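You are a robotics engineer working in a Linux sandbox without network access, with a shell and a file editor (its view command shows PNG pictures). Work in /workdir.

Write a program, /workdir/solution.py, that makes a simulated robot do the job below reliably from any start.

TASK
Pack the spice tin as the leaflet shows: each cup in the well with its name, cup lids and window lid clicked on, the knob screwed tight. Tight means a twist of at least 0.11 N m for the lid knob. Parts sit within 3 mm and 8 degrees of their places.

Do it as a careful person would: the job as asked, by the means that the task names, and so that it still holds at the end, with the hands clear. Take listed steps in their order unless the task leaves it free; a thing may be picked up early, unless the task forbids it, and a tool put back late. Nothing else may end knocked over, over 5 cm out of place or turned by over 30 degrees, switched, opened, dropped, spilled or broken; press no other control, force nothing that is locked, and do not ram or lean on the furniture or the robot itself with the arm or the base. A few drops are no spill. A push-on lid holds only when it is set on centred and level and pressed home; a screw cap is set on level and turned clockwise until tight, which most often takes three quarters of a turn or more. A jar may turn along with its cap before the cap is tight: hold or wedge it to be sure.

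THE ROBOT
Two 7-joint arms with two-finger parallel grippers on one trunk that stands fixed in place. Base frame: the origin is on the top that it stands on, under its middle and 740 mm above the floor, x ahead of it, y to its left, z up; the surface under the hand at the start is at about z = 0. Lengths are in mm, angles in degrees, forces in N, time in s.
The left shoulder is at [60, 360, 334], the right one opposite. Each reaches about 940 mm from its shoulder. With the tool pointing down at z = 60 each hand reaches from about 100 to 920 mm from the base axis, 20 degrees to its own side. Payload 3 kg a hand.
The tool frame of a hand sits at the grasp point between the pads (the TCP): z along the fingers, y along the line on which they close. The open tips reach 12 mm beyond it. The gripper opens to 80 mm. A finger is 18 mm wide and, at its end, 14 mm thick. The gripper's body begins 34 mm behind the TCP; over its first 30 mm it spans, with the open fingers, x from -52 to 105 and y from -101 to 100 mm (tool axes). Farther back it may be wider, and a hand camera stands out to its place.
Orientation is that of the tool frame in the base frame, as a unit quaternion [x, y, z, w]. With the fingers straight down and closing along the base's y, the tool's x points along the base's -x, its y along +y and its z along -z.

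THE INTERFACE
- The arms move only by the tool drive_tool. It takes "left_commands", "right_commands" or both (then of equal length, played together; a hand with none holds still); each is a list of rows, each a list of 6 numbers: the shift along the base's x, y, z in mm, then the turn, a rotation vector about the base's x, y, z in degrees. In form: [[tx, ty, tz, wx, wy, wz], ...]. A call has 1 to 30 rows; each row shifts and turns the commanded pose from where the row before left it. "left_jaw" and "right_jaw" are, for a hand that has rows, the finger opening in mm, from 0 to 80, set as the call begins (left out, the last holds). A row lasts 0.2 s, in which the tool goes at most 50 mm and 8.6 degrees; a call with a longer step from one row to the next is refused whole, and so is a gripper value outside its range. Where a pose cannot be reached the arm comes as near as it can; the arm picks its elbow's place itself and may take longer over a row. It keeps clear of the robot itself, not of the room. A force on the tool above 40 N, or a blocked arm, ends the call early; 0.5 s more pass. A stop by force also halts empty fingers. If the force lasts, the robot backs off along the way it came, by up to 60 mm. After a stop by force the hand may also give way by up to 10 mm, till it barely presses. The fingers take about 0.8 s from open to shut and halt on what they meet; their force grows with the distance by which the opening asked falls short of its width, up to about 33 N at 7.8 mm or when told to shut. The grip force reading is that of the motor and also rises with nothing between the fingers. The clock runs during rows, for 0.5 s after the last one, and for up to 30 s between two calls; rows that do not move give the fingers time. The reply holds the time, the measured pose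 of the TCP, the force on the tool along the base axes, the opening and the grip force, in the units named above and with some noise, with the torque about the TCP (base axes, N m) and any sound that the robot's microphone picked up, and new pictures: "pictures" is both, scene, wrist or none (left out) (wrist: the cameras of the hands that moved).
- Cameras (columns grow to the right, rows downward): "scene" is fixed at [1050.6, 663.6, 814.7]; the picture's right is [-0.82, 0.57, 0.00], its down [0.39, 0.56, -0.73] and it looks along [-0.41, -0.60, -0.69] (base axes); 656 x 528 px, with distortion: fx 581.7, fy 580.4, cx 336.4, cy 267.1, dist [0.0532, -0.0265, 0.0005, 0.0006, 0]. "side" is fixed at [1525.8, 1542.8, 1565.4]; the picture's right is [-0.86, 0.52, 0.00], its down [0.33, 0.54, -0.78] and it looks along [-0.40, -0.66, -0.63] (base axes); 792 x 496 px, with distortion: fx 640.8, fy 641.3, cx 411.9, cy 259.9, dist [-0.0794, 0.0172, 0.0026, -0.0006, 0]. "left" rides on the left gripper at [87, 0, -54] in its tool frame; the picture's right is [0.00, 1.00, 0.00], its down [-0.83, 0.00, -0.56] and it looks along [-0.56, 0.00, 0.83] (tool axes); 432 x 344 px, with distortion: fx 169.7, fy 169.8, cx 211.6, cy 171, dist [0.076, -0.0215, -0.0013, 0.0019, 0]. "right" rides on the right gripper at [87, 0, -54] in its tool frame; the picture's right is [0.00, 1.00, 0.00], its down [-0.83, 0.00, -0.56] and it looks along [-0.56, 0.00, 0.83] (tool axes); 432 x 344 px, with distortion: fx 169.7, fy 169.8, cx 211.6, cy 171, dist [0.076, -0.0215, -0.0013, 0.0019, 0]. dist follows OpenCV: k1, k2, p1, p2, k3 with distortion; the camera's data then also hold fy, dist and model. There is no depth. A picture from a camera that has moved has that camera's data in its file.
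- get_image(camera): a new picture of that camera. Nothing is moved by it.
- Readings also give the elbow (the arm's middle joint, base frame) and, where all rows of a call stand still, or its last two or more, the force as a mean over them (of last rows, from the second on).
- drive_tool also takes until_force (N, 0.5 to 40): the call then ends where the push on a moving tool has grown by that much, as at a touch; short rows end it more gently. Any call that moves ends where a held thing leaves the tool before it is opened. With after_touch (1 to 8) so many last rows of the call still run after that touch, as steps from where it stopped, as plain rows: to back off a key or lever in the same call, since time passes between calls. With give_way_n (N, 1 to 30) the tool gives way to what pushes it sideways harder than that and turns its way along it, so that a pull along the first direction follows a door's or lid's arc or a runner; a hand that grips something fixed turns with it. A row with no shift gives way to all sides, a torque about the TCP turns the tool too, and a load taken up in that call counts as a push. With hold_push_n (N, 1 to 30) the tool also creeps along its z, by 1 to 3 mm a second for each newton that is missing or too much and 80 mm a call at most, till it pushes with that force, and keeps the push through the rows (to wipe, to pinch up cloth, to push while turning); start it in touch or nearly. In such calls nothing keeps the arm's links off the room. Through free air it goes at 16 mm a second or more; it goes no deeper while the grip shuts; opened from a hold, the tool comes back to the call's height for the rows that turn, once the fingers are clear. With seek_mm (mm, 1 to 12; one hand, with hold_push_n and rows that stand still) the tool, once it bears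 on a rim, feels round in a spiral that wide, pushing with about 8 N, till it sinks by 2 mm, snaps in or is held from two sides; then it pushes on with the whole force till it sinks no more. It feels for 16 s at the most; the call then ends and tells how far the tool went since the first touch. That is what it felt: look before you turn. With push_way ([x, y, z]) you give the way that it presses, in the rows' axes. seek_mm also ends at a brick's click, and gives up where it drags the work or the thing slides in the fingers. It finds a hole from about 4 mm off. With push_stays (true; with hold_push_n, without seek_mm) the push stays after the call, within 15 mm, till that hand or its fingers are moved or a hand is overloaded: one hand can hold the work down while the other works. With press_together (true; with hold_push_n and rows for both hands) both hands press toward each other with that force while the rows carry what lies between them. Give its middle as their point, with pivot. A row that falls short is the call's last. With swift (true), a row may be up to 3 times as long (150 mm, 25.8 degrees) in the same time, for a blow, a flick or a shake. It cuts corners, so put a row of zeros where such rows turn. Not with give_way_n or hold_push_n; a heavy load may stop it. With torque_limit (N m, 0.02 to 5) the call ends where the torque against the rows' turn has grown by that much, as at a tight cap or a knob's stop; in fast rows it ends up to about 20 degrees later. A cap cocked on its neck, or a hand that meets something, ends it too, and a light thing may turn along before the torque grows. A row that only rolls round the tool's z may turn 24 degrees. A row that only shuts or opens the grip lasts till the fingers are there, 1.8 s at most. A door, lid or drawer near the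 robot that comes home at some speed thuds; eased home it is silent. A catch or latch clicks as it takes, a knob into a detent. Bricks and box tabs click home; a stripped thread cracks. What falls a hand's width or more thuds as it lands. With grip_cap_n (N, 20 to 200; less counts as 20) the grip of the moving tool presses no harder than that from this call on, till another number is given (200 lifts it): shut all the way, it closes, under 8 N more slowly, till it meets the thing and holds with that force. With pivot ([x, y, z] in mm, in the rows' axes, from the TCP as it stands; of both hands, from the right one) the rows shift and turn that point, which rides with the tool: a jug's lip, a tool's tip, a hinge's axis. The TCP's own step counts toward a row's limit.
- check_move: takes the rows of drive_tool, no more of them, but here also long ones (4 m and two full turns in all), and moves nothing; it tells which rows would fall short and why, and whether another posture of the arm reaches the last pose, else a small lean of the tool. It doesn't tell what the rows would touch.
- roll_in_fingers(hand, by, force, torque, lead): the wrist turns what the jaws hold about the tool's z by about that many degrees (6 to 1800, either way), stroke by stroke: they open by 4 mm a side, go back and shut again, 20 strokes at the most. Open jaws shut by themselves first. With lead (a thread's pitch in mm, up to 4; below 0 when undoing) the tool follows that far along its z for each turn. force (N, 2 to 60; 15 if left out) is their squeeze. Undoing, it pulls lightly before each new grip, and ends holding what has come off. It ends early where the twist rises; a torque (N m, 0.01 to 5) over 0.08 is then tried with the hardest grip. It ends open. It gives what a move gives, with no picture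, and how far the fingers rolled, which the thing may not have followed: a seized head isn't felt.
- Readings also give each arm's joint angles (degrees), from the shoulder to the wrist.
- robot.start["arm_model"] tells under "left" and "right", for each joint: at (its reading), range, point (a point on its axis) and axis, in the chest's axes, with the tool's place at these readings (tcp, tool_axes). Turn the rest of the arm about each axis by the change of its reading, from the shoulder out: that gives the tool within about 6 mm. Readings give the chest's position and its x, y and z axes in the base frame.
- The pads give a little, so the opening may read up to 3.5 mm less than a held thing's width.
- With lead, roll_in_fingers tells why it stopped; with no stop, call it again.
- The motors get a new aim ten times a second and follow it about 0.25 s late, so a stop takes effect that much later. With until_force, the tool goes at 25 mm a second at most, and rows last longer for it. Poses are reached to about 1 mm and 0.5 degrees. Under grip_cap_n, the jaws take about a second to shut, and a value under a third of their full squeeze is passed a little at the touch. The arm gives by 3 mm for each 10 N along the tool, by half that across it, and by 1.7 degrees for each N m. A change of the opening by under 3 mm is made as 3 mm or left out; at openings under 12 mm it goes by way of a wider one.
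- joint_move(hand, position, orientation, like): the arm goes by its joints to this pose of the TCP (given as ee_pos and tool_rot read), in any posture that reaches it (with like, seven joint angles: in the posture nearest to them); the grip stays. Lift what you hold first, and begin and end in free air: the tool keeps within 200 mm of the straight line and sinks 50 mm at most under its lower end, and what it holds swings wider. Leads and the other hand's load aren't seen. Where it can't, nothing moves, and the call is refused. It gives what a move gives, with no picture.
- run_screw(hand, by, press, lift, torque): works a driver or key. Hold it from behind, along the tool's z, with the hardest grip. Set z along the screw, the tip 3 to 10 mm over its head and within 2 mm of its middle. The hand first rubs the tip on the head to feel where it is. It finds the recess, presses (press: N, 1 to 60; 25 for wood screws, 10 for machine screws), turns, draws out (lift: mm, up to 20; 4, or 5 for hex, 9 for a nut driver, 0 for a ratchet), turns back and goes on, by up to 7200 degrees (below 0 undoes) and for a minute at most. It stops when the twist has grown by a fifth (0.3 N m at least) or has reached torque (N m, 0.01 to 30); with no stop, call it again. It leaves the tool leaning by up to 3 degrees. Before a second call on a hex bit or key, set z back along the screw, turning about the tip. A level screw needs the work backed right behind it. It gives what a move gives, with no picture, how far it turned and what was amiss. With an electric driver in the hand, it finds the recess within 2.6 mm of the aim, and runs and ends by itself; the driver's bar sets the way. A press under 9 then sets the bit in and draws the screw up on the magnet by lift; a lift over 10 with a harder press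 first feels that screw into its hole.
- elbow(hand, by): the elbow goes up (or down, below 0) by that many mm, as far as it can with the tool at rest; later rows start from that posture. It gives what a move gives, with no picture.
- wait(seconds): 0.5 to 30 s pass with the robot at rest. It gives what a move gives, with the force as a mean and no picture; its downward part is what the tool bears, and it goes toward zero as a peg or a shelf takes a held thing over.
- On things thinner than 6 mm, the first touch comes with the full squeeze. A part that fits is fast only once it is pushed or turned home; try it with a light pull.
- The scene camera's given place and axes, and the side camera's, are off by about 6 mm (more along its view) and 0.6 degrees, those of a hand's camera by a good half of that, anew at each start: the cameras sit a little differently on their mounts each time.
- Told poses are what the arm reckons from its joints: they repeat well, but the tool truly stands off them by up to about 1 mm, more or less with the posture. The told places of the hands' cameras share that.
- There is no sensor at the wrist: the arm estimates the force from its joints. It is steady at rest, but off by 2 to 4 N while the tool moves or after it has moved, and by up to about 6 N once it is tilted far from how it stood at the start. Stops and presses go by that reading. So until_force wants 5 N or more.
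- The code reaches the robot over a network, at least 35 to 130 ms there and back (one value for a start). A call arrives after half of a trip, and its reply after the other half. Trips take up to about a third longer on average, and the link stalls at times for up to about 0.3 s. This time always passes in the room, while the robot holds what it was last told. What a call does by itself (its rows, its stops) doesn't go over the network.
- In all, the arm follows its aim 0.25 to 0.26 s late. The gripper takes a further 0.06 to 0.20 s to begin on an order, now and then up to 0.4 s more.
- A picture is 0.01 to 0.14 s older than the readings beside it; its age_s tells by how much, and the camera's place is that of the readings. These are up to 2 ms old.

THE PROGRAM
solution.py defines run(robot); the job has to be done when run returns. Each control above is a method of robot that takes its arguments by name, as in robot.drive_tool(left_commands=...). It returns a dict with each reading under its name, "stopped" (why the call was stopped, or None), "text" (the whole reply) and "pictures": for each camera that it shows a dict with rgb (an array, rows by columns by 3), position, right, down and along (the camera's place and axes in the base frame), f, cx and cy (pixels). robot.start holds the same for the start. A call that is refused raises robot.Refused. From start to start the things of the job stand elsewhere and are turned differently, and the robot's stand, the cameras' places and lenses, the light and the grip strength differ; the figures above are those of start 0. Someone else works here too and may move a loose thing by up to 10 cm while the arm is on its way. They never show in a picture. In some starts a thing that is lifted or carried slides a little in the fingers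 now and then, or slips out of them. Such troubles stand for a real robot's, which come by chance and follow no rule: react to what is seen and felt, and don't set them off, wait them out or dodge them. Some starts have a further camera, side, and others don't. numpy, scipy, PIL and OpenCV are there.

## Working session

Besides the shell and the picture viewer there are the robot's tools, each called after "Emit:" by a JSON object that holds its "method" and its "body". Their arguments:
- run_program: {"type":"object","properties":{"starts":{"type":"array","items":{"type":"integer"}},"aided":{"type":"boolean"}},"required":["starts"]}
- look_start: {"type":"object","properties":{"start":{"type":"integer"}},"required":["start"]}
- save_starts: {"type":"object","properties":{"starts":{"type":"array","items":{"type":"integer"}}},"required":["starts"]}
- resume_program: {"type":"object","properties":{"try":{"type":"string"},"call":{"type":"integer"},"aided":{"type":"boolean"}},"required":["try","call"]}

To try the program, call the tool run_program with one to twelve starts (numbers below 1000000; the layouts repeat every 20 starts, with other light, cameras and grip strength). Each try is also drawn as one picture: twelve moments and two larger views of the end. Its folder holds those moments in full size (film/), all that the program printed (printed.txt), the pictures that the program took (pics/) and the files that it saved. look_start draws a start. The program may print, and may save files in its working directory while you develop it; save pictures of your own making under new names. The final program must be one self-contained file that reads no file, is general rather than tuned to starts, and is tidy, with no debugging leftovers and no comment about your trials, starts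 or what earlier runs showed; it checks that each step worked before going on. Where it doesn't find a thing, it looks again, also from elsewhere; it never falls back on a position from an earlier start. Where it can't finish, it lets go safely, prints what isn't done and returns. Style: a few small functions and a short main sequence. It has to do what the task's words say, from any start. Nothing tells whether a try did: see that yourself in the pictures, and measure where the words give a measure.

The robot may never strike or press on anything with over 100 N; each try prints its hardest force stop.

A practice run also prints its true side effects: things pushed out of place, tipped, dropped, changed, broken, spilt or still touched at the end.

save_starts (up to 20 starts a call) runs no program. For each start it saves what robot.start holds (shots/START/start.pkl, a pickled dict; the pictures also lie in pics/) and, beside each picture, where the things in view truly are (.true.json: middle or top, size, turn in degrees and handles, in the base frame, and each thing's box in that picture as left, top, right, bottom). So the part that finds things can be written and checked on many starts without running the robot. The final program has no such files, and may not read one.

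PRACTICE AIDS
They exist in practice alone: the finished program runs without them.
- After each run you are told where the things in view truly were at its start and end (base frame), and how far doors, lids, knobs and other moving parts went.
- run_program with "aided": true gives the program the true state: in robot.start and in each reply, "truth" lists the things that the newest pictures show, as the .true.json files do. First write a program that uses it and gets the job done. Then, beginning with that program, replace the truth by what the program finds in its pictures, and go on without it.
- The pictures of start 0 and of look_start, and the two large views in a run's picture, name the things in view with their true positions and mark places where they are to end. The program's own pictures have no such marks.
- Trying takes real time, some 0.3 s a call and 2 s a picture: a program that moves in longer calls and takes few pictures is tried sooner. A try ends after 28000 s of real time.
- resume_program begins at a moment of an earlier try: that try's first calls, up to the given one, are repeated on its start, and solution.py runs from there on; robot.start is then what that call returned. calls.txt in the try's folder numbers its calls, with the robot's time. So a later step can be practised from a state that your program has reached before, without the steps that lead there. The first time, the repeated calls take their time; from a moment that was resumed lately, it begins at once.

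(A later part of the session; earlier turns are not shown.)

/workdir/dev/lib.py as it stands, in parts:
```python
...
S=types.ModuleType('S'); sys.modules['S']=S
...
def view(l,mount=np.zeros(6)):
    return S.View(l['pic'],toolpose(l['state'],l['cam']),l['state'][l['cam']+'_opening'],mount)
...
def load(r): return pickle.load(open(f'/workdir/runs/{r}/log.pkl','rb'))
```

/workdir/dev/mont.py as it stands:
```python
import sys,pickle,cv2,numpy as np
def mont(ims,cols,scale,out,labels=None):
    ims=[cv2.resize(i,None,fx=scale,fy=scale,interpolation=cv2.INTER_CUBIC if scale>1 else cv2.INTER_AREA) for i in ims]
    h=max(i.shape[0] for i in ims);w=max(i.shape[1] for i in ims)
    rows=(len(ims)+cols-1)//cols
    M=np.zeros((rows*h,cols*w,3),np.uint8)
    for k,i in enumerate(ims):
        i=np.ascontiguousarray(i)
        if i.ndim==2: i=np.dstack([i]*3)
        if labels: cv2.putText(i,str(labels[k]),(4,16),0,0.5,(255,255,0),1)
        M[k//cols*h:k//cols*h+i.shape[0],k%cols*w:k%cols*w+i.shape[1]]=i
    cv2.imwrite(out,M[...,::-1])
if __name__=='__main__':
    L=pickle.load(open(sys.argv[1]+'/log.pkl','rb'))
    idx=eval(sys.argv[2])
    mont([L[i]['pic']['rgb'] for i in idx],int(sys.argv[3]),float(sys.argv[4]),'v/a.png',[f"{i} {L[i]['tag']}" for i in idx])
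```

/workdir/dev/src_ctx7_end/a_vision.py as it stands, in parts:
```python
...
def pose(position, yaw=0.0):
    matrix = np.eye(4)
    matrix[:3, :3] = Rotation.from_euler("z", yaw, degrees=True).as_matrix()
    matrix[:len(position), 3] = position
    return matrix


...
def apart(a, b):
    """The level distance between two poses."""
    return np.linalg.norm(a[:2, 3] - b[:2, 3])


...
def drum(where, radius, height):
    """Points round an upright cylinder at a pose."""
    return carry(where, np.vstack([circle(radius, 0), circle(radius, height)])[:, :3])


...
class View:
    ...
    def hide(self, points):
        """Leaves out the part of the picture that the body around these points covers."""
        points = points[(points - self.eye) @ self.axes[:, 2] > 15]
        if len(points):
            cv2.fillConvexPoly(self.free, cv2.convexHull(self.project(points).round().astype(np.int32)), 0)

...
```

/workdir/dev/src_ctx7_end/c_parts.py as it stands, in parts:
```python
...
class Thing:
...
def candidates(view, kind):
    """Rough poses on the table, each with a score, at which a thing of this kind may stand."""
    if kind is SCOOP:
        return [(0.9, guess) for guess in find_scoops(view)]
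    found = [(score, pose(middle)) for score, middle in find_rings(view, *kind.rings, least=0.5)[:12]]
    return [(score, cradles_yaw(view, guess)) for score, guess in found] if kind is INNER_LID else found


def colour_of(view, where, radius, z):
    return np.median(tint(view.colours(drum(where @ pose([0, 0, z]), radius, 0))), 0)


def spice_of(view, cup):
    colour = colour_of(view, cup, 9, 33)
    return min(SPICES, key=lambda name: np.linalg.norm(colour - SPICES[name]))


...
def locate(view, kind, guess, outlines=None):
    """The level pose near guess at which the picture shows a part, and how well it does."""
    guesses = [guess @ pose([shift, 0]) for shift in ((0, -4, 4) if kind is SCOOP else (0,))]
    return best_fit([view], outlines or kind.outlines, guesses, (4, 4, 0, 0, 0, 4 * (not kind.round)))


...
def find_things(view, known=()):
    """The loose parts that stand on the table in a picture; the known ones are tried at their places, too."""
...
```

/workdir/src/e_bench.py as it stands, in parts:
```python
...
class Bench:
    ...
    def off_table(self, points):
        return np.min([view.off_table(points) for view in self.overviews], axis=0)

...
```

Emit:
{"method": "run_program", "body": {"starts": [61,62,64,67,68,69,71,73], "aided": true}}

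```text
start 61: the program ran to its end; ended at 1102 s after 656 calls; force stops 0; side effects: none; picture: runs/050_start61/film.png
truly, at the start (base frame, mm): spice tin middle [498.0, -91.0, 41.0], turned 95.0 degrees; turmeric cup middle [724.0, -506.0, 18.0], turned -24.0 degrees; chilli cup middle [642.0, -492.0, 18.0], turned 92.0 degrees; mint cup middle [675.0, -361.0, 18.0], turned -120.0 degrees; cumin cup middle [670.0, -151.0, 18.0], turned 90.0 degrees; salt cup middle [682.0, -241.0, 18.0], turned -152.0 degrees; mustard cup middle [670.0, -588.0, 18.0], turned 178.0 degrees; rock salt cup middle [505.0, -557.0, 18.0], turned 26.0 degrees; inner lid middle [520.0, -335.0, 10.0], turned 90.0 degrees; spice scoop middle [754.0, -350.0, 7.0], turned 75.0 degrees; spice scoop middle [672.0, -3.0, 7.0], turned 99.0 degrees; cup lid middle [741.0, -37.0, 10.0], turned -29.0 degrees; cup lid middle [718.0, 91.0, 10.0], turned 88.0 degrees; cup lid middle [677.0, 212.0, 10.0], turned 80.0 degrees; cup lid middle [548.0, 414.0, 10.0], turned 44.0 degrees; cup lid middle [711.0, 382.0, 10.0], turned 133.0 degrees
truly, at the end (base frame, mm): spice tin middle [498.0, -92.0, 41.0], turned 95.0 degrees; turmeric cup middle [498.0, -93.0, 22.0], turned -59.0 degrees; chilli cup middle [492.0, -27.0, 22.0], turned 177.0 degrees; mint cup middle [437.0, -63.0, 22.0], turned 15.0 degrees; cumin cup middle [443.0, -130.0, 22.0], turned 175.0 degrees; salt cup middle [503.0, -158.0, 22.0], turned -89.0 degrees; mustard cup middle [558.0, -121.0, 22.0], turned 153.0 degrees; rock salt cup middle [553.0, -54.0, 22.0], turned 61.0 degrees; inner lid middle [498.0, -91.0, 68.0], turned 94.0 degrees; spice scoop middle [450.0, -95.0, 69.0], turned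 95.0 degrees; spice scoop middle [545.0, -88.0, 69.0], turned 95.0 degrees; cup lid middle [498.0, -93.0, 44.0], turned -104.0 degrees; cup lid middle [492.0, -27.0, 44.0], turned 43.0 degrees; cup lid middle [443.0, -130.0, 44.0], turned -26.0 degrees; cup lid middle [503.0, -158.0, 44.0], turned -22.0 degrees; cup lid middle [553.0, -54.0, 44.0], turned -171.0 degrees
[656 p111 1102s] END 19

start 62: the program ran to its end; ended at 1102 s after 660 calls; force stops 0; side effects: none; picture: runs/050_start62/film.png
truly, at the start (base frame, mm): spice tin middle [504.0, -92.0, 41.0], turned 86.0 degrees; turmeric cup middle [722.0, -387.0, 18.0], turned -114.0 degrees; chilli cup middle [702.0, -559.0, 18.0], turned 45.0 degrees; mint cup middle [716.0, -278.0, 18.0], turned 88.0 degrees; cumin cup middle [667.0, -67.0, 18.0], turned 82.0 degrees; salt cup middle [711.0, -184.0, 18.0], turned -141.0 degrees; mustard cup middle [505.0, -540.0, 18.0], turned 84.0 degrees; rock salt cup middle [298.0, -459.0, 18.0], turned 65.0 degrees; inner lid middle [517.0, -336.0, 10.0], turned 91.0 degrees; spice scoop middle [644.0, -217.0, 7.0], turned 90.0 degrees; spice scoop middle [649.0, 49.0, 7.0], turned 93.0 degrees; cup lid middle [720.0, 55.0, 10.0], turned 150.0 degrees; cup lid middle [677.0, 302.0, 10.0], turned 140.0 degrees; cup lid middle [696.0, 141.0, 10.0], turned 95.0 degrees; cup lid middle [621.0, 409.0, 10.0], turned -9.0 degrees; cup lid middle [726.0, 419.0, 10.0], turned 149.0 degrees
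truly, at the end (base frame, mm): spice tin middle [504.0, -92.0, 41.0], turned 86.0 degrees; turmeric cup middle [505.0, -93.0, 22.0], turned -109.0 degrees; chilli cup middle [510.0, -27.0, 22.0], turned 175.0 degrees; mint cup middle [449.0, -55.0, 22.0], turned -157.0 degrees; cumin cup middle [443.0, -121.0, 22.0], turned -114.0 degrees; salt cup middle [499.0, -159.0, 22.0], turned -85.0 degrees; mustard cup middle [559.0, -131.0, 22.0], turned 48.0 degrees; rock salt cup middle [565.0, -64.0, 22.0], turned 59.0 degrees; inner lid middle [504.0, -92.0, 68.0], turned 85.0 degrees; spice scoop middle [552.0, -96.0, 69.0], turned 85.0 degrees; spice scoop middle [458.0, -89.0, 69.0], turned 86.0 degrees; cup lid middle [505.0, -93.0, 44.0], turned -145.0 degrees; cup lid middle [499.0, -159.0, 44.0], turned 75.0 degrees; cup lid middle [510.0, -27.0, 44.0], turned -165.0 degrees; cup lid middle [443.0, -121.0, 44.0], turned -154.0 degrees; cup lid middle [565.0, -64.0, 44.0], turned -163.0 degrees
[660 p115 1102s] END 19

start 64: the program ran to its end; ended at 1136 s after 646 calls; force stops 0; side effects: none; picture: runs/050_start64/film.png
truly, at the start (base frame, mm): spice tin middle [487.0, -85.0, 41.0], turned 88.0 degrees; turmeric cup middle [665.0, -601.0, 18.0], turned 41.0 degrees; chilli cup middle [446.0, -523.0, 18.0], turned 15.0 degrees; mint cup middle [713.0, -231.0, 18.0], turned -178.0 degrees; cumin cup middle [674.0, -344.0, 18.0], turned 14.0 degrees; salt cup middle [709.0, -88.0, 18.0], turned -138.0 degrees; mustard cup middle [674.0, -460.0, 18.0], turned -13.0 degrees; rock salt cup middle [552.0, -525.0, 18.0], turned 33.0 degrees; inner lid middle [520.0, -335.0, 10.0], turned 90.0 degrees; spice scoop middle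 [651.0, -222.0, 7.0], turned 94.0 degrees; spice scoop middle [649.0, 20.0, 7.0], turned 97.0 degrees; cup lid middle [728.0, 12.0, 10.0], turned 106.0 degrees; cup lid middle [589.0, 412.0, 10.0], turned -68.0 degrees; cup lid middle [683.0, 185.0, 10.0], turned 74.0 degrees; cup lid middle [627.0, 326.0, 10.0], turned -12.0 degrees; cup lid middle [693.0, 424.0, 10.0], turned 107.0 degrees
truly, at the end (base frame, mm): spice tin middle [488.0, -87.0, 41.0], turned 88.0 degrees; turmeric cup middle [489.0, -86.0, 22.0], turned 70.0 degrees; chilli cup middle [491.0, -20.0, 22.0], turned 102.0 degrees; mint cup middle [431.0, -51.0, 22.0], turned -59.0 degrees; cumin cup middle [429.0, -119.0, 22.0], turned -158.0 degrees; salt cup middle [485.0, -154.0, 22.0], turned -90.0 degrees; mustard cup middle [545.0, -122.0, 22.0], turned -56.0 degrees; rock salt cup middle [548.0, -56.0, 22.0], turned 61.0 degrees; inner lid middle [489.0, -86.0, 68.0], turned 88.0 degrees; spice scoop middle [440.0, -85.0, 69.0], turned 88.0 degrees; spice scoop middle [536.0, -89.0, 69.0], turned 88.0 degrees; cup lid middle [489.0, -86.0, 44.0], turned -176.0 degrees; cup lid middle [485.0, -154.0, 44.0], turned -141.0 degrees; cup lid middle [491.0, -20.0, 44.0], turned 166.0 degrees; cup lid middle [429.0, -119.0, 44.0], turned -144.0 degrees; cup lid middle [545.0, -122.0, 44.0], turned 95.0 degrees
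[646 p111 1136s] END 19

start 67: the program ran to its end; ended at 1086 s after 636 calls; force stops 0; side effects: none; picture: runs/050_start67/film.png
truly, at the start (base frame, mm): spice tin middle [500.0, -81.0, 41.0], turned 93.0 degrees; turmeric cup middle [721.0, -406.0, 18.0], turned 6.0 degrees; chilli cup middle [396.0, -501.0, 18.0], turned 175.0 degrees; mint cup middle [692.0, -528.0, 18.0], turned -7.0 degrees; cumin cup middle [663.0, -53.0, 18.0], turned 58.0 degrees; salt cup middle [664.0, -154.0, 18.0], turned -101.0 degrees; mustard cup middle [538.0, -483.0, 18.0], turned 149.0 degrees; rock salt cup middle [620.0, -612.0, 18.0], turned -75.0 degrees; inner lid middle [510.0, -317.0, 10.0], turned 93.0 degrees; spice scoop middle [736.0, -52.0, 7.0], turned 106.0 degrees; spice scoop middle [652.0, 52.0, 7.0], turned 89.0 degrees; cup lid middle [737.0, 239.0, 10.0], turned 19.0 degrees; cup lid middle [709.0, 49.0, 10.0], turned 170.0 degrees; cup lid middle [712.0, 130.0, 10.0], turned 174.0 degrees; cup lid middle [427.0, 322.0, 10.0], turned 106.0 degrees; cup lid middle [523.0, 405.0, 10.0], turned -53.0 degrees
truly, at the end (base frame, mm): spice tin middle [499.0, -82.0, 41.0], turned 93.0 degrees; turmeric cup middle [500.0, -83.0, 22.0], turned -11.0 degrees; chilli cup middle [495.0, -17.0, 22.0], turned -102.0 degrees; mint cup middle [439.0, -52.0, 22.0], turned 136.0 degrees; cumin cup middle [443.0, -119.0, 22.0], turned -130.0 degrees; salt cup middle [501.0, -148.0, 22.0], turned -148.0 degrees; mustard cup middle [558.0, -113.0, 22.0], turned 112.0 degrees; rock salt cup middle [555.0, -46.0, 22.0], turned -42.0 degrees; inner lid middle [500.0, -82.0, 68.0], turned 93.0 degrees; spice scoop middle [452.0,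 -85.0, 69.0], turned 94.0 degrees; spice scoop middle [547.0, -79.0, 69.0], turned 93.0 degrees; cup lid middle [439.0, -52.0, 44.0], turned -159.0 degrees; cup lid middle [500.0, -83.0, 44.0], turned -178.0 degrees; cup lid middle [495.0, -17.0, 44.0], turned 125.0 degrees; cup lid middle [443.0, -119.0, 44.0], turned -22.0 degrees; cup lid middle [558.0, -113.0, 44.0], turned -60.0 degrees
[620 p111 948s] AGAIN knob
[636 p112 1086s] END 19

start 68: the program ran to its end; ended at 1055 s after 598 calls; force stops 0; side effects: none; picture: runs/050_start68/film.png
truly, at the start (base frame, mm): spice tin middle [515.0, -191.0, 41.0], turned 90.0 degrees; turmeric cup middle [662.0, -454.0, 18.0], turned 8.0 degrees; chilli cup middle [699.0, -550.0, 18.0], turned 123.0 degrees; mint cup middle [726.0, -366.0, 18.0], turned 77.0 degrees; cumin cup middle [670.0, -217.0, 18.0], turned 81.0 degrees; salt cup middle [756.0, -209.0, 18.0], turned 134.0 degrees; mustard cup middle [603.0, -630.0, 18.0], turned -96.0 degrees; rock salt cup middle [714.0, -675.0, 18.0], turned 49.0 degrees; inner lid middle [456.0, -446.0, 10.0], turned -3.0 degrees; spice scoop middle [661.0, -343.0, 7.0], turned 105.0 degrees; spice scoop middle [649.0, -60.0, 7.0], turned 82.0 degrees; cup lid middle [731.0, -100.0, 10.0], turned 91.0 degrees; cup lid middle [714.0, -28.0, 10.0], turned 93.0 degrees; cup lid middle [733.0, 61.0, 10.0], turned -1.0 degrees; cup lid middle [715.0, 164.0, 10.0], turned -67.0 degrees; cup lid middle [712.0, 249.0, 10.0], turned -28.0 degrees
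truly, at the end (base frame, mm): spice tin middle [515.0, -192.0, 41.0], turned 90.0 degrees; turmeric cup middle [515.0, -193.0, 22.0], turned -31.0 degrees; chilli cup middle [515.0, -125.0, 22.0], turned -157.0 degrees; mint cup middle [457.0, -159.0, 22.0], turned -153.0 degrees; cumin cup middle [458.0, -226.0, 22.0], turned -90.0 degrees; salt cup middle [515.0, -259.0, 22.0], turned 14.0 degrees; mustard cup middle [573.0, -225.0, 22.0], turned -117.0 degrees; rock salt cup middle [573.0, -159.0, 22.0], turned 81.0 degrees; inner lid middle [514.0, -192.0, 68.0], turned -90.0 degrees; spice scoop middle [467.0, -193.0, 69.0], turned 91.0 degrees; spice scoop middle [562.0, -193.0, 69.0], turned 90.0 degrees; cup lid middle [515.0, -193.0, 44.0], turned 12.0 degrees; cup lid middle [515.0, -125.0, 44.0], turned 143.0 degrees; cup lid middle [573.0, -225.0, 44.0], turned 19.0 degrees; cup lid middle [457.0, -159.0, 44.0], turned 113.0 degrees; cup lid middle [573.0, -159.0, 44.0], turned 34.0 degrees
[598 p108 1054s] END 19

start 69: the program ran to its end; ended at 1100 s after 637 calls; force stops 0; side effects: none; picture: runs/050_start69/film.png
truly, at the start (base frame, mm): spice tin middle [507.0, -88.0, 41.0], turned 92.0 degrees; turmeric cup middle [538.0, -622.0, 18.0], turned -36.0 degrees; chilli cup middle [368.0, -538.0, 18.0], turned 64.0 degrees; mint cup middle [744.0, -250.0, 18.0], turned -156.0 degrees; cumin cup middle [717.0, -92.0, 18.0], turned -73.0 degrees; salt cup middle [731.0, -174.0, 18.0], turned 88.0 degrees; mustard cup middle [558.0, -510.0, 18.0], turned 22.0 degrees; rock salt cup middle [670.0, -586.0, 18.0], turned -145.0 degrees; inner lid middle [504.0, -331.0, 10.0], turned 98.0 degrees; spice scoop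 middle [662.0, -275.0, 7.0], turned 92.0 degrees; spice scoop middle [653.0, 22.0, 7.0], turned 98.0 degrees; cup lid middle [732.0, -13.0, 10.0], turned -171.0 degrees; cup lid middle [660.0, 119.0, 10.0], turned 94.0 degrees; cup lid middle [739.0, 181.0, 10.0], turned -164.0 degrees; cup lid middle [656.0, 282.0, 10.0], turned 27.0 degrees; cup lid middle [667.0, 434.0, 10.0], turned -162.0 degrees
truly, at the end (base frame, mm): spice tin middle [507.0, -89.0, 41.0], turned 92.0 degrees; turmeric cup middle [507.0, -90.0, 22.0], turned -63.0 degrees; chilli cup middle [505.0, -24.0, 22.0], turned 165.0 degrees; mint cup middle [448.0, -58.0, 22.0], turned -58.0 degrees; cumin cup middle [451.0, -125.0, 22.0], turned -3.0 degrees; salt cup middle [511.0, -155.0, 22.0], turned 137.0 degrees; mustard cup middle [566.0, -121.0, 22.0], turned -18.0 degrees; rock salt cup middle [564.0, -54.0, 22.0], turned -114.0 degrees; inner lid middle [507.0, -88.0, 68.0], turned 92.0 degrees; spice scoop middle [459.0, -92.0, 69.0], turned 92.0 degrees; spice scoop middle [556.0, -87.0, 69.0], turned 91.0 degrees; cup lid middle [507.0, -90.0, 44.0], turned 111.0 degrees; cup lid middle [451.0, -125.0, 44.0], turned -14.0 degrees; cup lid middle [511.0, -155.0, 44.0], turned 149.0 degrees; cup lid middle [505.0, -24.0, 44.0], turned -32.0 degrees; cup lid middle [564.0, -54.0, 44.0], turned -109.0 degrees
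[637 p110 1100s] END 19

start 71: the program ran to its end; ended at 1066 s after 629 calls; force stops 0; side effects: none; picture: runs/050_start71/film.png
truly, at the start (base frame, mm): spice tin middle [503.0, -87.0, 41.0], turned 92.0 degrees; turmeric cup middle [712.0, -393.0, 18.0], turned -5.0 degrees; chilli cup middle [719.0, -610.0, 18.0], turned -122.0 degrees; mint cup middle [710.0, -307.0, 18.0], turned 111.0 degrees; cumin cup middle [678.0, -96.0, 18.0], turned 92.0 degrees; salt cup middle [708.0, -197.0, 18.0], turned 122.0 degrees; mustard cup middle [535.0, -504.0, 18.0], turned 8.0 degrees; rock salt cup middle [623.0, -524.0, 18.0], turned 8.0 degrees; inner lid middle [515.0, -323.0, 10.0], turned 87.0 degrees; spice scoop middle [648.0, -213.0, 7.0], turned 90.0 degrees; spice scoop middle [659.0, 90.0, 7.0], turned 93.0 degrees; cup lid middle [720.0, -1.0, 10.0], turned 88.0 degrees; cup lid middle [725.0, 91.0, 10.0], turned 90.0 degrees; cup lid middle [681.0, 232.0, 10.0], turned -148.0 degrees; cup lid middle [730.0, 411.0, 10.0], turned -88.0 degrees; cup lid middle [600.0, 339.0, 10.0], turned -76.0 degrees
truly, at the end (base frame, mm): spice tin middle [503.0, -88.0, 41.0], turned 92.0 degrees; turmeric cup middle [504.0, -87.0, 22.0], turned -69.0 degrees; chilli cup middle [501.0, -22.0, 22.0], turned -29.0 degrees; mint cup middle [445.0, -56.0, 22.0], turned -117.0 degrees; cumin cup middle [447.0, -123.0, 22.0], turned 125.0 degrees; salt cup middle [507.0, -154.0, 22.0], turned 174.0 degrees; mustard cup middle [562.0, -119.0, 22.0], turned -29.0 degrees; rock salt cup middle [560.0, -53.0, 22.0], turned 31.0 degrees; inner lid middle [504.0, -88.0, 68.0], turned 92.0 degrees; spice scoop middle [457.0, -89.0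, 69.0], turned 92.0 degrees; spice scoop middle [552.0, -87.0, 69.0], turned 92.0 degrees; cup lid middle [504.0, -87.0, 44.0], turned 10.0 degrees; cup lid middle [501.0, -22.0, 44.0], turned 41.0 degrees; cup lid middle [447.0, -123.0, 44.0], turned 94.0 degrees; cup lid middle [560.0, -53.0, 44.0], turned -36.0 degrees; cup lid middle [445.0, -56.0, 44.0], turned 95.0 degrees
[629 p110 1066s] END 19

start 73: the program ran to its end; ended at 1384 s after 811 calls; force stops 0; side effects: none; picture: runs/050_start73/film.png
truly, at the start (base frame, mm): spice tin middle [499.0, -89.0, 41.0], turned 98.0 degrees; turmeric cup middle [661.0, -333.0, 18.0], turned 82.0 degrees; chilli cup middle [719.0, -567.0, 18.0], turned -137.0 degrees; mint cup middle [721.0, -256.0, 18.0], turned 87.0 degrees; cumin cup middle [684.0, -81.0, 18.0], turned 80.0 degrees; salt cup middle [704.0, -173.0, 18.0], turned 92.0 degrees; mustard cup middle [695.0, -466.0, 18.0], turned -9.0 degrees; rock salt cup middle [547.0, -610.0, 18.0], turned -22.0 degrees; inner lid middle [477.0, -351.0, 10.0], turned 102.0 degrees; spice scoop middle [650.0, -232.0, 7.0], turned 92.0 degrees; spice scoop middle [648.0, 94.0, 7.0], turned 92.0 degrees; cup lid middle [706.0, 7.0, 10.0], turned 101.0 degrees; cup lid middle [709.0, 96.0, 10.0], turned 4.0 degrees; cup lid middle [700.0, 244.0, 10.0], turned -105.0 degrees; cup lid middle [598.0, 329.0, 10.0], turned -179.0 degrees; cup lid middle [713.0, 355.0, 10.0], turned 41.0 degrees
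truly, at the end (base frame, mm): spice tin middle [485.0, -62.0, 41.0], turned 98.0 degrees; turmeric cup middle [486.0, -63.0, 22.0], turned 40.0 degrees; chilli cup middle [476.0, 2.0, 22.0], turned -40.0 degrees; mint cup middle [424.0, -36.0, 22.0], turned -166.0 degrees; cumin cup middle [432.0, -103.0, 22.0], turned 88.0 degrees; salt cup middle [495.0, -129.0, 22.0], turned 156.0 degrees; mustard cup middle [548.0, -87.0, 22.0], turned -42.0 degrees; rock salt cup middle [538.0, -21.0, 22.0], turned 26.0 degrees; inner lid middle [485.0, -64.0, 68.0], turned 97.0 degrees; spice scoop middle [438.0, -70.0, 69.0], turned 98.0 degrees; spice scoop middle [532.0, -57.0, 69.0], turned 97.0 degrees; cup lid middle [486.0, -63.0, 44.0], turned 129.0 degrees; cup lid middle [476.0, 2.0, 44.0], turned -38.0 degrees; cup lid middle [495.0, -129.0, 44.0], turned -157.0 degrees; cup lid middle [432.0, -103.0, 44.0], turned 59.0 degrees; cup lid middle [538.0, -21.0, 44.0], turned 100.0 degrees
[811 p189 1384s] END 19
```

```bash
cd /workdir && grep -v "press\|width\|entry\|second \[" runs/050_start73/trace.txt | cut -c1-170 | awk '/survey/{print substr($0,1,40);next}1' | head -90; sed -n '/fetch knob/,$p' runs/050_start67/trace.txt | cut -c1-150; grep -h "glint\|  rim" runs/050*/trace.txt | cut -c1-90
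```

```text
[11 p3 17s]    elbow 0.38 0.2 [-0.1 -0.1 -0.2] 
[15 p5 23s] calibrated [-5.  -0.9  5.4 -0.1  0.1  0. ] 0.8495794161306284 5
[15 p5 23s] glint [0.5 0.8] 0.7934782608695652
[16 p5 27s]    elbow 0.37 0.17 [0.2 0.1 0. ] 
[27 p10 49s] survey [('cup lid', array([
[38 p15 69s] calibrated [-1.8  3.   3.  -0.3 -0.3  0. ] 0.920303605313093 5
[38 p15 69s] glint [0.4 0.8] 0.7337192474674384
[39 p15 72s]    elbow 0.31 0.12 [ 0.2 -0.1  0.2] 
[50 p20 94s] survey [('cup lid', array([
[52 p21 98s]  fetch turmeric right yaw 20 plain True [ 661.8 -334.2] [(array([ 661.3, -333.1]), 0.92)]
[60 p22 107s]   take turmeric [ 661.1 -332.8   40.5] short -0.2 [ 661.4 -333.5   40.3]
[66 p23 117s]   hold [-0.5  0.   0.6] tilt 0.7 0.69
[66 p23 117s]   track [485.2 -61.6] 98.1 0.88 first 0.88 0.0
[73 p23 126s]   set [485.6 -61.7  43.7] gap -0.7 [486.2 -62.2  48.8] -0.9 
[79 p25 134s]   inspect turmeric [ 1.  -0.8  0.9] rise 1.9 turn 0.0 1.0
[81 p26 138s]  fetch chilli right yaw 0 plain True [ 719.8 -568.8] [(array([ 719.2, -567.6]), 0.89)]
[87 p27 146s]   take chilli [ 718.9 -567.6   40.5] short 0.3 [ 719.1 -567.6   40.8]
[93 p28 158s]   hold [0.5 0.  0.6] tilt 0.2 0.87
[93 p28 158s]   track [485.1 -61.5] 98.0 0.83 first 0.83 0.0
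[97 p28 165s]   set [475.9   3.7  44.2] gap 0.5 [475.4   4.   50. ] -0.6 
[103 p30 173s]   inspect chilli [-1.2 -0.2  0.8] rise 1.9 turn 0.0 0.99
[105 p31 176s]  fetch mint right yaw 50 plain True [ 721.4 -255.8] [(array([ 720.8, -255.6]), 0.92)]
[113 p32 185s]   take mint [ 720.4 -255.7   40.5] short 0.2 [ 721.  -255.2   40.7]
[119 p33 197s]   hold [-1.  -0.1 -0.4] tilt 1.1 0.74
[119 p33 197s]   track [485.3 -61.5] 98.0 0.91 first 0.91 0.0
[126 p33 206s]   set [423.4 -36.6  45.1] gap 0.3 [422.9 -36.   49.8] -1.5 
[132 p35 214s]   inspect mint [0.6 0.1 0.5] rise 1.6 turn -0.0 1.0
[142 p40 232s] survey [('cup lid', array
[153 p45 253s] survey [('cup lid', array
[156 p46 261s]  fetch cumin right yaw -220 plain True [684.7 -82.6] []
[168 p52 284s] survey [('cup lid', array
[179 p57 304s] survey [('cup lid', array
[182 p58 314s]  fetch cumin right yaw -190 plain True [684.6 -82.8] []
[194 p64 336s] survey [('cup lid', array
[205 p69 357s] survey [('cup lid', array
[208 p70 364s]  fetch cumin right yaw 40 plain True [684.6 -82.7] []
[220 p76 384s] survey [('cup lid', array
[231 p81 405s] survey [('cup lid', array
[235 p82 416s]  fetch cumin right yaw -150 plain True [684.4 -82.6] []
[241 p84 428s]    elbow -0.36 -0.18 [ 0.4 -0.2  0.3] 
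[249 p88 441s] survey [('cup lid', array
[260 p93 461s] survey [('cup lid', array
[262 p93 466s]    elbow 0.31 0.12 [-0.1  0.3 -0.1] 
[264 p94 470s]  fetch cumin right yaw -50 plain True [684.5 -83. ] []
[276 p100 490s] survey [('cup lid', arra
[287 p105 510s] survey [('cup lid', arra
[289 p106 517s]  fetch cumin left yaw -150 plain True [684.7 -82.8] [(array([683.6, -81.3]), 0.66)]
[297 p107 526s]   take cumin [684.  -81.3  40.5] short -0.2 [684.4 -81.8  40.3]
[300 p107 530s]    elbow 0.39 0.27 [ 0.4 -0.7 -0.1] 
[304 p108 537s]   hold [ 0.4 -0.1 -0.2] tilt 0.1 0.77
[304 p108 537s]   track [485.1 -61.2] 98.1 0.86 first 0.86 0.0
[308 p108 544s]   set [ 433.8 -101.6   44.5] gap -1.1 [ 433.3 -101.1   48.4] -2.3 
[314 p110 551s]   inspect cumin [-0.4  0.4  1. ] rise 2.4 turn 0.0 0.78
[317 p111 558s]  fetch salt right yaw 30 plain True [ 702.6 -174.6] [(array([ 703.9, -173.3]), 0.87)]
[323 p112 564s]   take salt [ 703.5 -173.4   40.5] short 0.0 [ 704.2 -173.3   40.5]
[329 p113 574s]   hold [0.  0.1 0.2] tilt 0.5 0.65
[329 p113 574s]   track [485.4 -62. ] 96.4 0.68 first 0.68 0.2
[333 p113 582s]   set [ 492.6 -126.9   44.5] gap 0.4 [ 492.7 -126.2   49.9] 1.1 
[339 p115 589s]   inspect salt [2.  0.1 0.9] rise 1.9 turn 0.0 0.91
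[341 p116 593s]  fetch mustard right yaw 10 plain True [ 695.2 -468.4] [(array([ 695.3, -466.4]), 0.9)]
[349 p117 602s]   take mustard [ 695.3 -466.1   40.5] short -0.8 [ 695.  -465.9   39.7]
[355 p118 612s]   hold [-0.7 -0.   0. ] tilt 0.2 0.77
[355 p118 612s]   track [484.8 -61. ] 97.6 0.76 first 0.76 0.0
[362 p118 622s]   set [546.  -86.2  43.7] gap 0.4 [545.9 -85.9  49.9] -2.0 
[368 p120 629s]   inspect mustard [ 0.1 -0.2  0.6] rise 2.3 turn -0.0 0.93
[370 p121 634s]  fetch rock salt right yaw -10 plain True [ 547.  -612.8] [(array([ 547.5, -610.1]), 0.89)]
[376 p122 641s]   take rock salt [ 547.2 -610.1   40.5] short 0.1 [ 546.6 -609.6   40.6]
[382 p123 653s]   hold [-0.7  0.   1.1] tilt 0.1 0.84
[382 p123 653s]   track [485.1 -61.2] 97.8 0.79 first 0.78 0.0
[386 p123 660s]   set [537.1 -20.8  43.5] gap -0.6 [537.2 -21.   48.9] 0.3 
[392 p125 667s]   inspect rock salt [0.  0.2 0.8] rise 2.3 turn 0.0 0.99
[395 p126 675s]  fetch turmeric lid left yaw -50 plain True [706.4   6.8] [(array([705.8,   6.9]), 0.92)]
[400 p127 682s]   take cup lid [706.    6.8  23. ] short 0.0 [706.1   6.9  23. ]
[406 p128 691s]   hold [-0.4 -0.1 -0.6] tilt 0.3 0.65
[406 p128 691s]   track [485.1 -61.7] 97.6 0.7 first 0.7 0.0
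[406 p128 691s]   base turmeric [-0.2 -0.4] [ 1.5 -1. ] 0.99
[413 p128 701s]   set [487.1 -62.9  57.9] gap 1.2 [486.8 -62.7  59.1] 0.8 
[427 p129 714s]  fetch chilli lid left yaw -40 plain True [708.8  96. ] [(array([708.7,  96.1]), 0.93)]
[435 p130 724s]   take cup lid [708.5  96.1  23. ] short 0.2 [708.6  96.   23.2]
[441 p131 733s]   hold [-0.2 -0.1  0.3] tilt 0.5 0.54
[441 p131 733s]   track [484.8 -61.9] 97.9 0.58 first 0.58 0.0
[441 p131 733s]   base chilli [ 0.1 -0. ] [-10.3  65.3] 0.77
[448 p131 743s]   set [474.5   3.3  57.5] gap 0.9 [475.4   2.6  58.4] -0.5 
[458 p132 754s]  fetch mint lid left yaw -30 plain True [515.8 328.1] [(array([514.7, 328.7]), 0.92)]
[466 p133 764s]   take cup lid [514.4 328.7  23. ] short 0.0 [514.7 327.8  23. ]
[472 p134 776s]   hold [ 0.7 -0.1  0.3] tilt 1.1 0.6
[472 p134 776s]   track [485.  -61.8] 97.5 0.67 first 0.67 0.0
[472 p134 776s]   base mint [-0.2  0. ] [-60.4  25.1] 0.9
[479 p134 786s]   set [423.9 -36.4  57.3] gap 1.0 [423.3 -37.5  58.3] 0.6 
[490 p135 800s]  fetch cumin lid left yaw -20 plain True [597.6 329.1] [(array([597.5, 328.9]), 0.85)]
[599 p109 917s]  fetch knob right yaw -10 plain True [ 379.  -576.4] [(array([ 379.2, -576.5]), 0.88)]
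[602 p110 922s]   second [ 0.3 -0.2] 0.0 0.93
[607 p110 927s]   take knob [ 379.5 -576.7   22. ] short -0.3 [ 380.  -576.5   21.7]
[608 p110 928s]   width 28.3
[613 p111 939s]   hold [0.2 0.  0.4] tilt 0.9 0.93
[613 p111 939s]   track [500.1 -80.8] 93.2 0.65 first 0.65 0.0
[613 p111 939s]   base window lid [ 0. -0.] [0. 0.] 0.65
[619 p111 945s]   entry [ 0.3 -0.6 14.6]
[620 p111 948s]   set [500.6 -81.  124. ] gap 3.9 [500.8 -81.3 127.9] 1.0 
[620 p111 948s] AGAIN knob
[623 p112 950s]   hold [-0.6  0.   1. ] tilt 1.4 0.77
[623 p112 950s]   track [500.2 -80.9] 93.2 0.77 first 0.77 0.0
[623 p112 950s]   base window lid [ 0. -0.] [0. 0.] 0.77
[629 p112 956s]   entry [-0.9  0.1 13.9]
[630 p112 959s]   set [500.3 -81.6 123. ] gap 1.0 [500.1 -81.7 124. ] 1.8 
[631 p112 1009s]    roll 720.0 [499.  -81.3 122.5] 
[632 p112 1068s]    roll 1396.0 [499.  -81.5 121.1] the twist at the wrist rose to the torque asked for
[633 p112 1080s]    roll 1398.0 [499.2 -81.4 121. ] the twist at the wrist rose to the torque asked for
[636 p112 1086s] END 19 
[15 p5 24s] glint [0.3 1. ] 0.7081604426002767
[38 p15 70s] glint [0.4 0.7] 0.7035460992907802
[469 p81 698s]   rim [498.1 -91.2] [-0.1  1.4] 0.73
[583 p103 874s]   rim [498.7 -91.7] [ 0.2 -0.2] 0.67
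[15 p5 24s] glint [0.4 0.7] 0.6833578792341679
[37 p15 69s] glint [0.3 0.8] 0.7286501377410468
[491 p87 735s]   rim [503.2 -92.8] [-0.4  0.3] 0.67
[599 p109 894s]   rim [503.4 -93. ] [-0.1  0.1] 0.65
[15 p5 24s] glint [0.4 0.8] 0.6848739495798319
[38 p15 70s] glint [0.5 0.9] 0.6804564907275321
[467 p81 717s]   rim [487.8 -85.9] [-0.6  0.1] 0.64
[573 p103 889s]   rim [488.1 -85.3] [-0.1 -0. ] 0.7
[15 p5 24s] glint [0.4 0.8] 0.5936139332365747
[37 p15 70s] glint [0.5 0.8] 0.6611570247933884
[473 p85 718s]   rim [500.1 -81.3] [-0.3  0.3] 0.58
[568 p105 868s]   rim [500.2 -81. ] [-0.2  0.3] 0.67
[15 p5 24s] glint [0.3 0.9] 0.7565217391304347
[37 p15 70s] glint [0.4 0.8] 0.7393689986282579
[453 p82 700s]   rim [ 514.7 -191.3] [-0.4  0.4] 0.71
[544 p102 852s]   rim [ 514.6 -191.2] [ 0.1 -0.1] 0.75
[15 p5 25s] glint [0.3 0.9] 0.684931506849315
[37 p15 71s] glint [0.6 0.7] 0.738950276243094
[463 p82 711s]   rim [507.  -88.7] [-0.4  0.3] 0.68
[578 p104 892s]   rim [507.6 -88.5] [0.  0.1] 0.74
[15 p5 24s] glint [0.3 1. ] 0.6567375886524822
[37 p15 68s] glint [0.5 1.1] 0.6584302325581395
[455 p81 676s]   rim [503.1 -87.7] [-0.1  0.1] 0.65
[573 p104 861s]   rim [503.3 -87.5] [-0.  0.] 0.66
[15 p5 23s] glint [0.5 0.8] 0.7934782608695652
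[38 p15 69s] glint [0.4 0.8] 0.7337192474674384
[629 p151 988s]   rim [485.6 -62.1] [ 0.3 -0.3] 0.6
[753 p183 1176s]   rim [485.6 -62.1] [0. 0.] 0.69
```

```bash
cd /workdir && grep -H "fetch.*\[\]$" runs/0{49,50}*/trace.txt | cut -c1-140; grep -c survey runs/0{49,50}*/trace.txt | xargs; cat > dev/t.py <<'E'
from lib import *
L=load('050_start73'); ims=[]
for i in (46,58,70,82,94,106):
    l=L[i]; v=view(l,l['mount']); v.hide(S.drum(l['tin'],109,85))
    g=S.pose([684,-81])
    c=[(round(float(s),2),p[:2,3]) for s,p in S.candidates(v,S.CUP) if S.apart(p,g)<30]
    w,q=S.locate(v,S.CUP,g)
    print(i,c,round(q,2),S.spice_of(v,w),S.colour_of(v,w,9,33),(v.off_table(S.drum(g,34,0))==0).mean(),[(t.name,round(float(t.score),2)) for t in S.find_things(v,[S.Thing(S.CUP,'cumin',g)]) if S.apart(t.pose,g)<30])
    im=v.rgb.astype(np.uint8).copy(); im[(v.table_distance>0)&(v.table_distance<2)]=(0,255,0); ims.append(im)
cv2.imwrite('dev/m1.png',np.vstack([np.hstack(ims[:3]),np.hstack(ims[3:])])[...,::-1])
E
python3 dev/t.py
```

```text
runs/049_start59/trace.txt:[249 p59 431s]  fetch rock salt right yaw 20 plain True [ 382.2 -542.5] []
runs/049_start63/trace.txt:[137 p38 224s]  fetch cumin right yaw 70 plain True [ 714.5 -279.5] []
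runs/049_start66/trace.txt:[82 p28 145s]  fetch chilli right yaw -30 plain True [ 682.6 -596.5] []
runs/049_start72/trace.txt:[56 p23 112s]  fetch turmeric right yaw 90 plain True [ 704.2 -343.3] []
runs/050_start62/trace.txt:[85 p28 146s]  fetch chilli right yaw 30 plain True [ 701.8 -558.5] []
runs/050_start67/trace.txt:[56 p23 108s]  fetch turmeric right yaw 40 plain True [ 722.1 -405.5] []
runs/050_start73/trace.txt:[156 p46 261s]  fetch cumin right yaw -220 plain True [684.7 -82.6] []
runs/050_start73/trace.txt:[182 p58 314s]  fetch cumin right yaw -190 plain True [684.6 -82.8] []
runs/050_start73/trace.txt:[208 p70 364s]  fetch cumin right yaw 40 plain True [684.6 -82.7] []
runs/050_start73/trace.txt:[235 p82 416s]  fetch cumin right yaw -150 plain True [684.4 -82.6] []
runs/050_start73/trace.txt:[264 p94 470s]  fetch cumin right yaw -50 plain True [684.5 -83. ] []
runs/049_start59/trace.txt:2 runs/049_start60/trace.txt:2 runs/049_start63/trace.txt:2 runs/049_start65/trace.txt:3 runs/049_start66/trace.txt:2 runs/049_start70/trace.txt:2 runs/049_start72/trace.txt:2 runs/049_start76/trace.txt:2 runs/050_start61/trace.txt:2 runs/050_start62/trace.txt:2 runs/050_start64/trace.txt:2 runs/050_start67/trace.txt:2 runs/050_start68/trace.txt:2 runs/050_start69/trace.txt:2 runs/050_start71/trace.txt:2 runs/050_start73/trace.txt:14
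46 [(0.92, array([683.17, -81.94]))] 0.96 rock salt [ 0.27 -0.17 -0.1 ] 1.0 [('rock salt', 0.89)]
58 [(0.88, array([684.13, -81.24]))] 0.97 rock salt [ 0.26 -0.19 -0.1 ] 1.0 [('rock salt', 0.88)]
70 [(0.94, array([684.11, -80.89]))] 1.0 rock salt [ 0.27 -0.17 -0.11] 1.0 [('rock salt', 0.93)]
82 [(0.82, array([684.85, -80.75]))] 0.72 rock salt [ 0.27 -0.19 -0.11] 1.0 [('rock salt', 0.72)]
94 [(0.89, array([683.27, -81.08]))] 0.97 rock salt [ 0.27 -0.19 -0.09] 1.0 [('rock salt', 0.89)]
106 [(0.84, array([683.79, -81.5 ]))] 0.58 cumin [ 0.34 -0.36 -0.12] 1.0 [('cumin', 0.66)]
```

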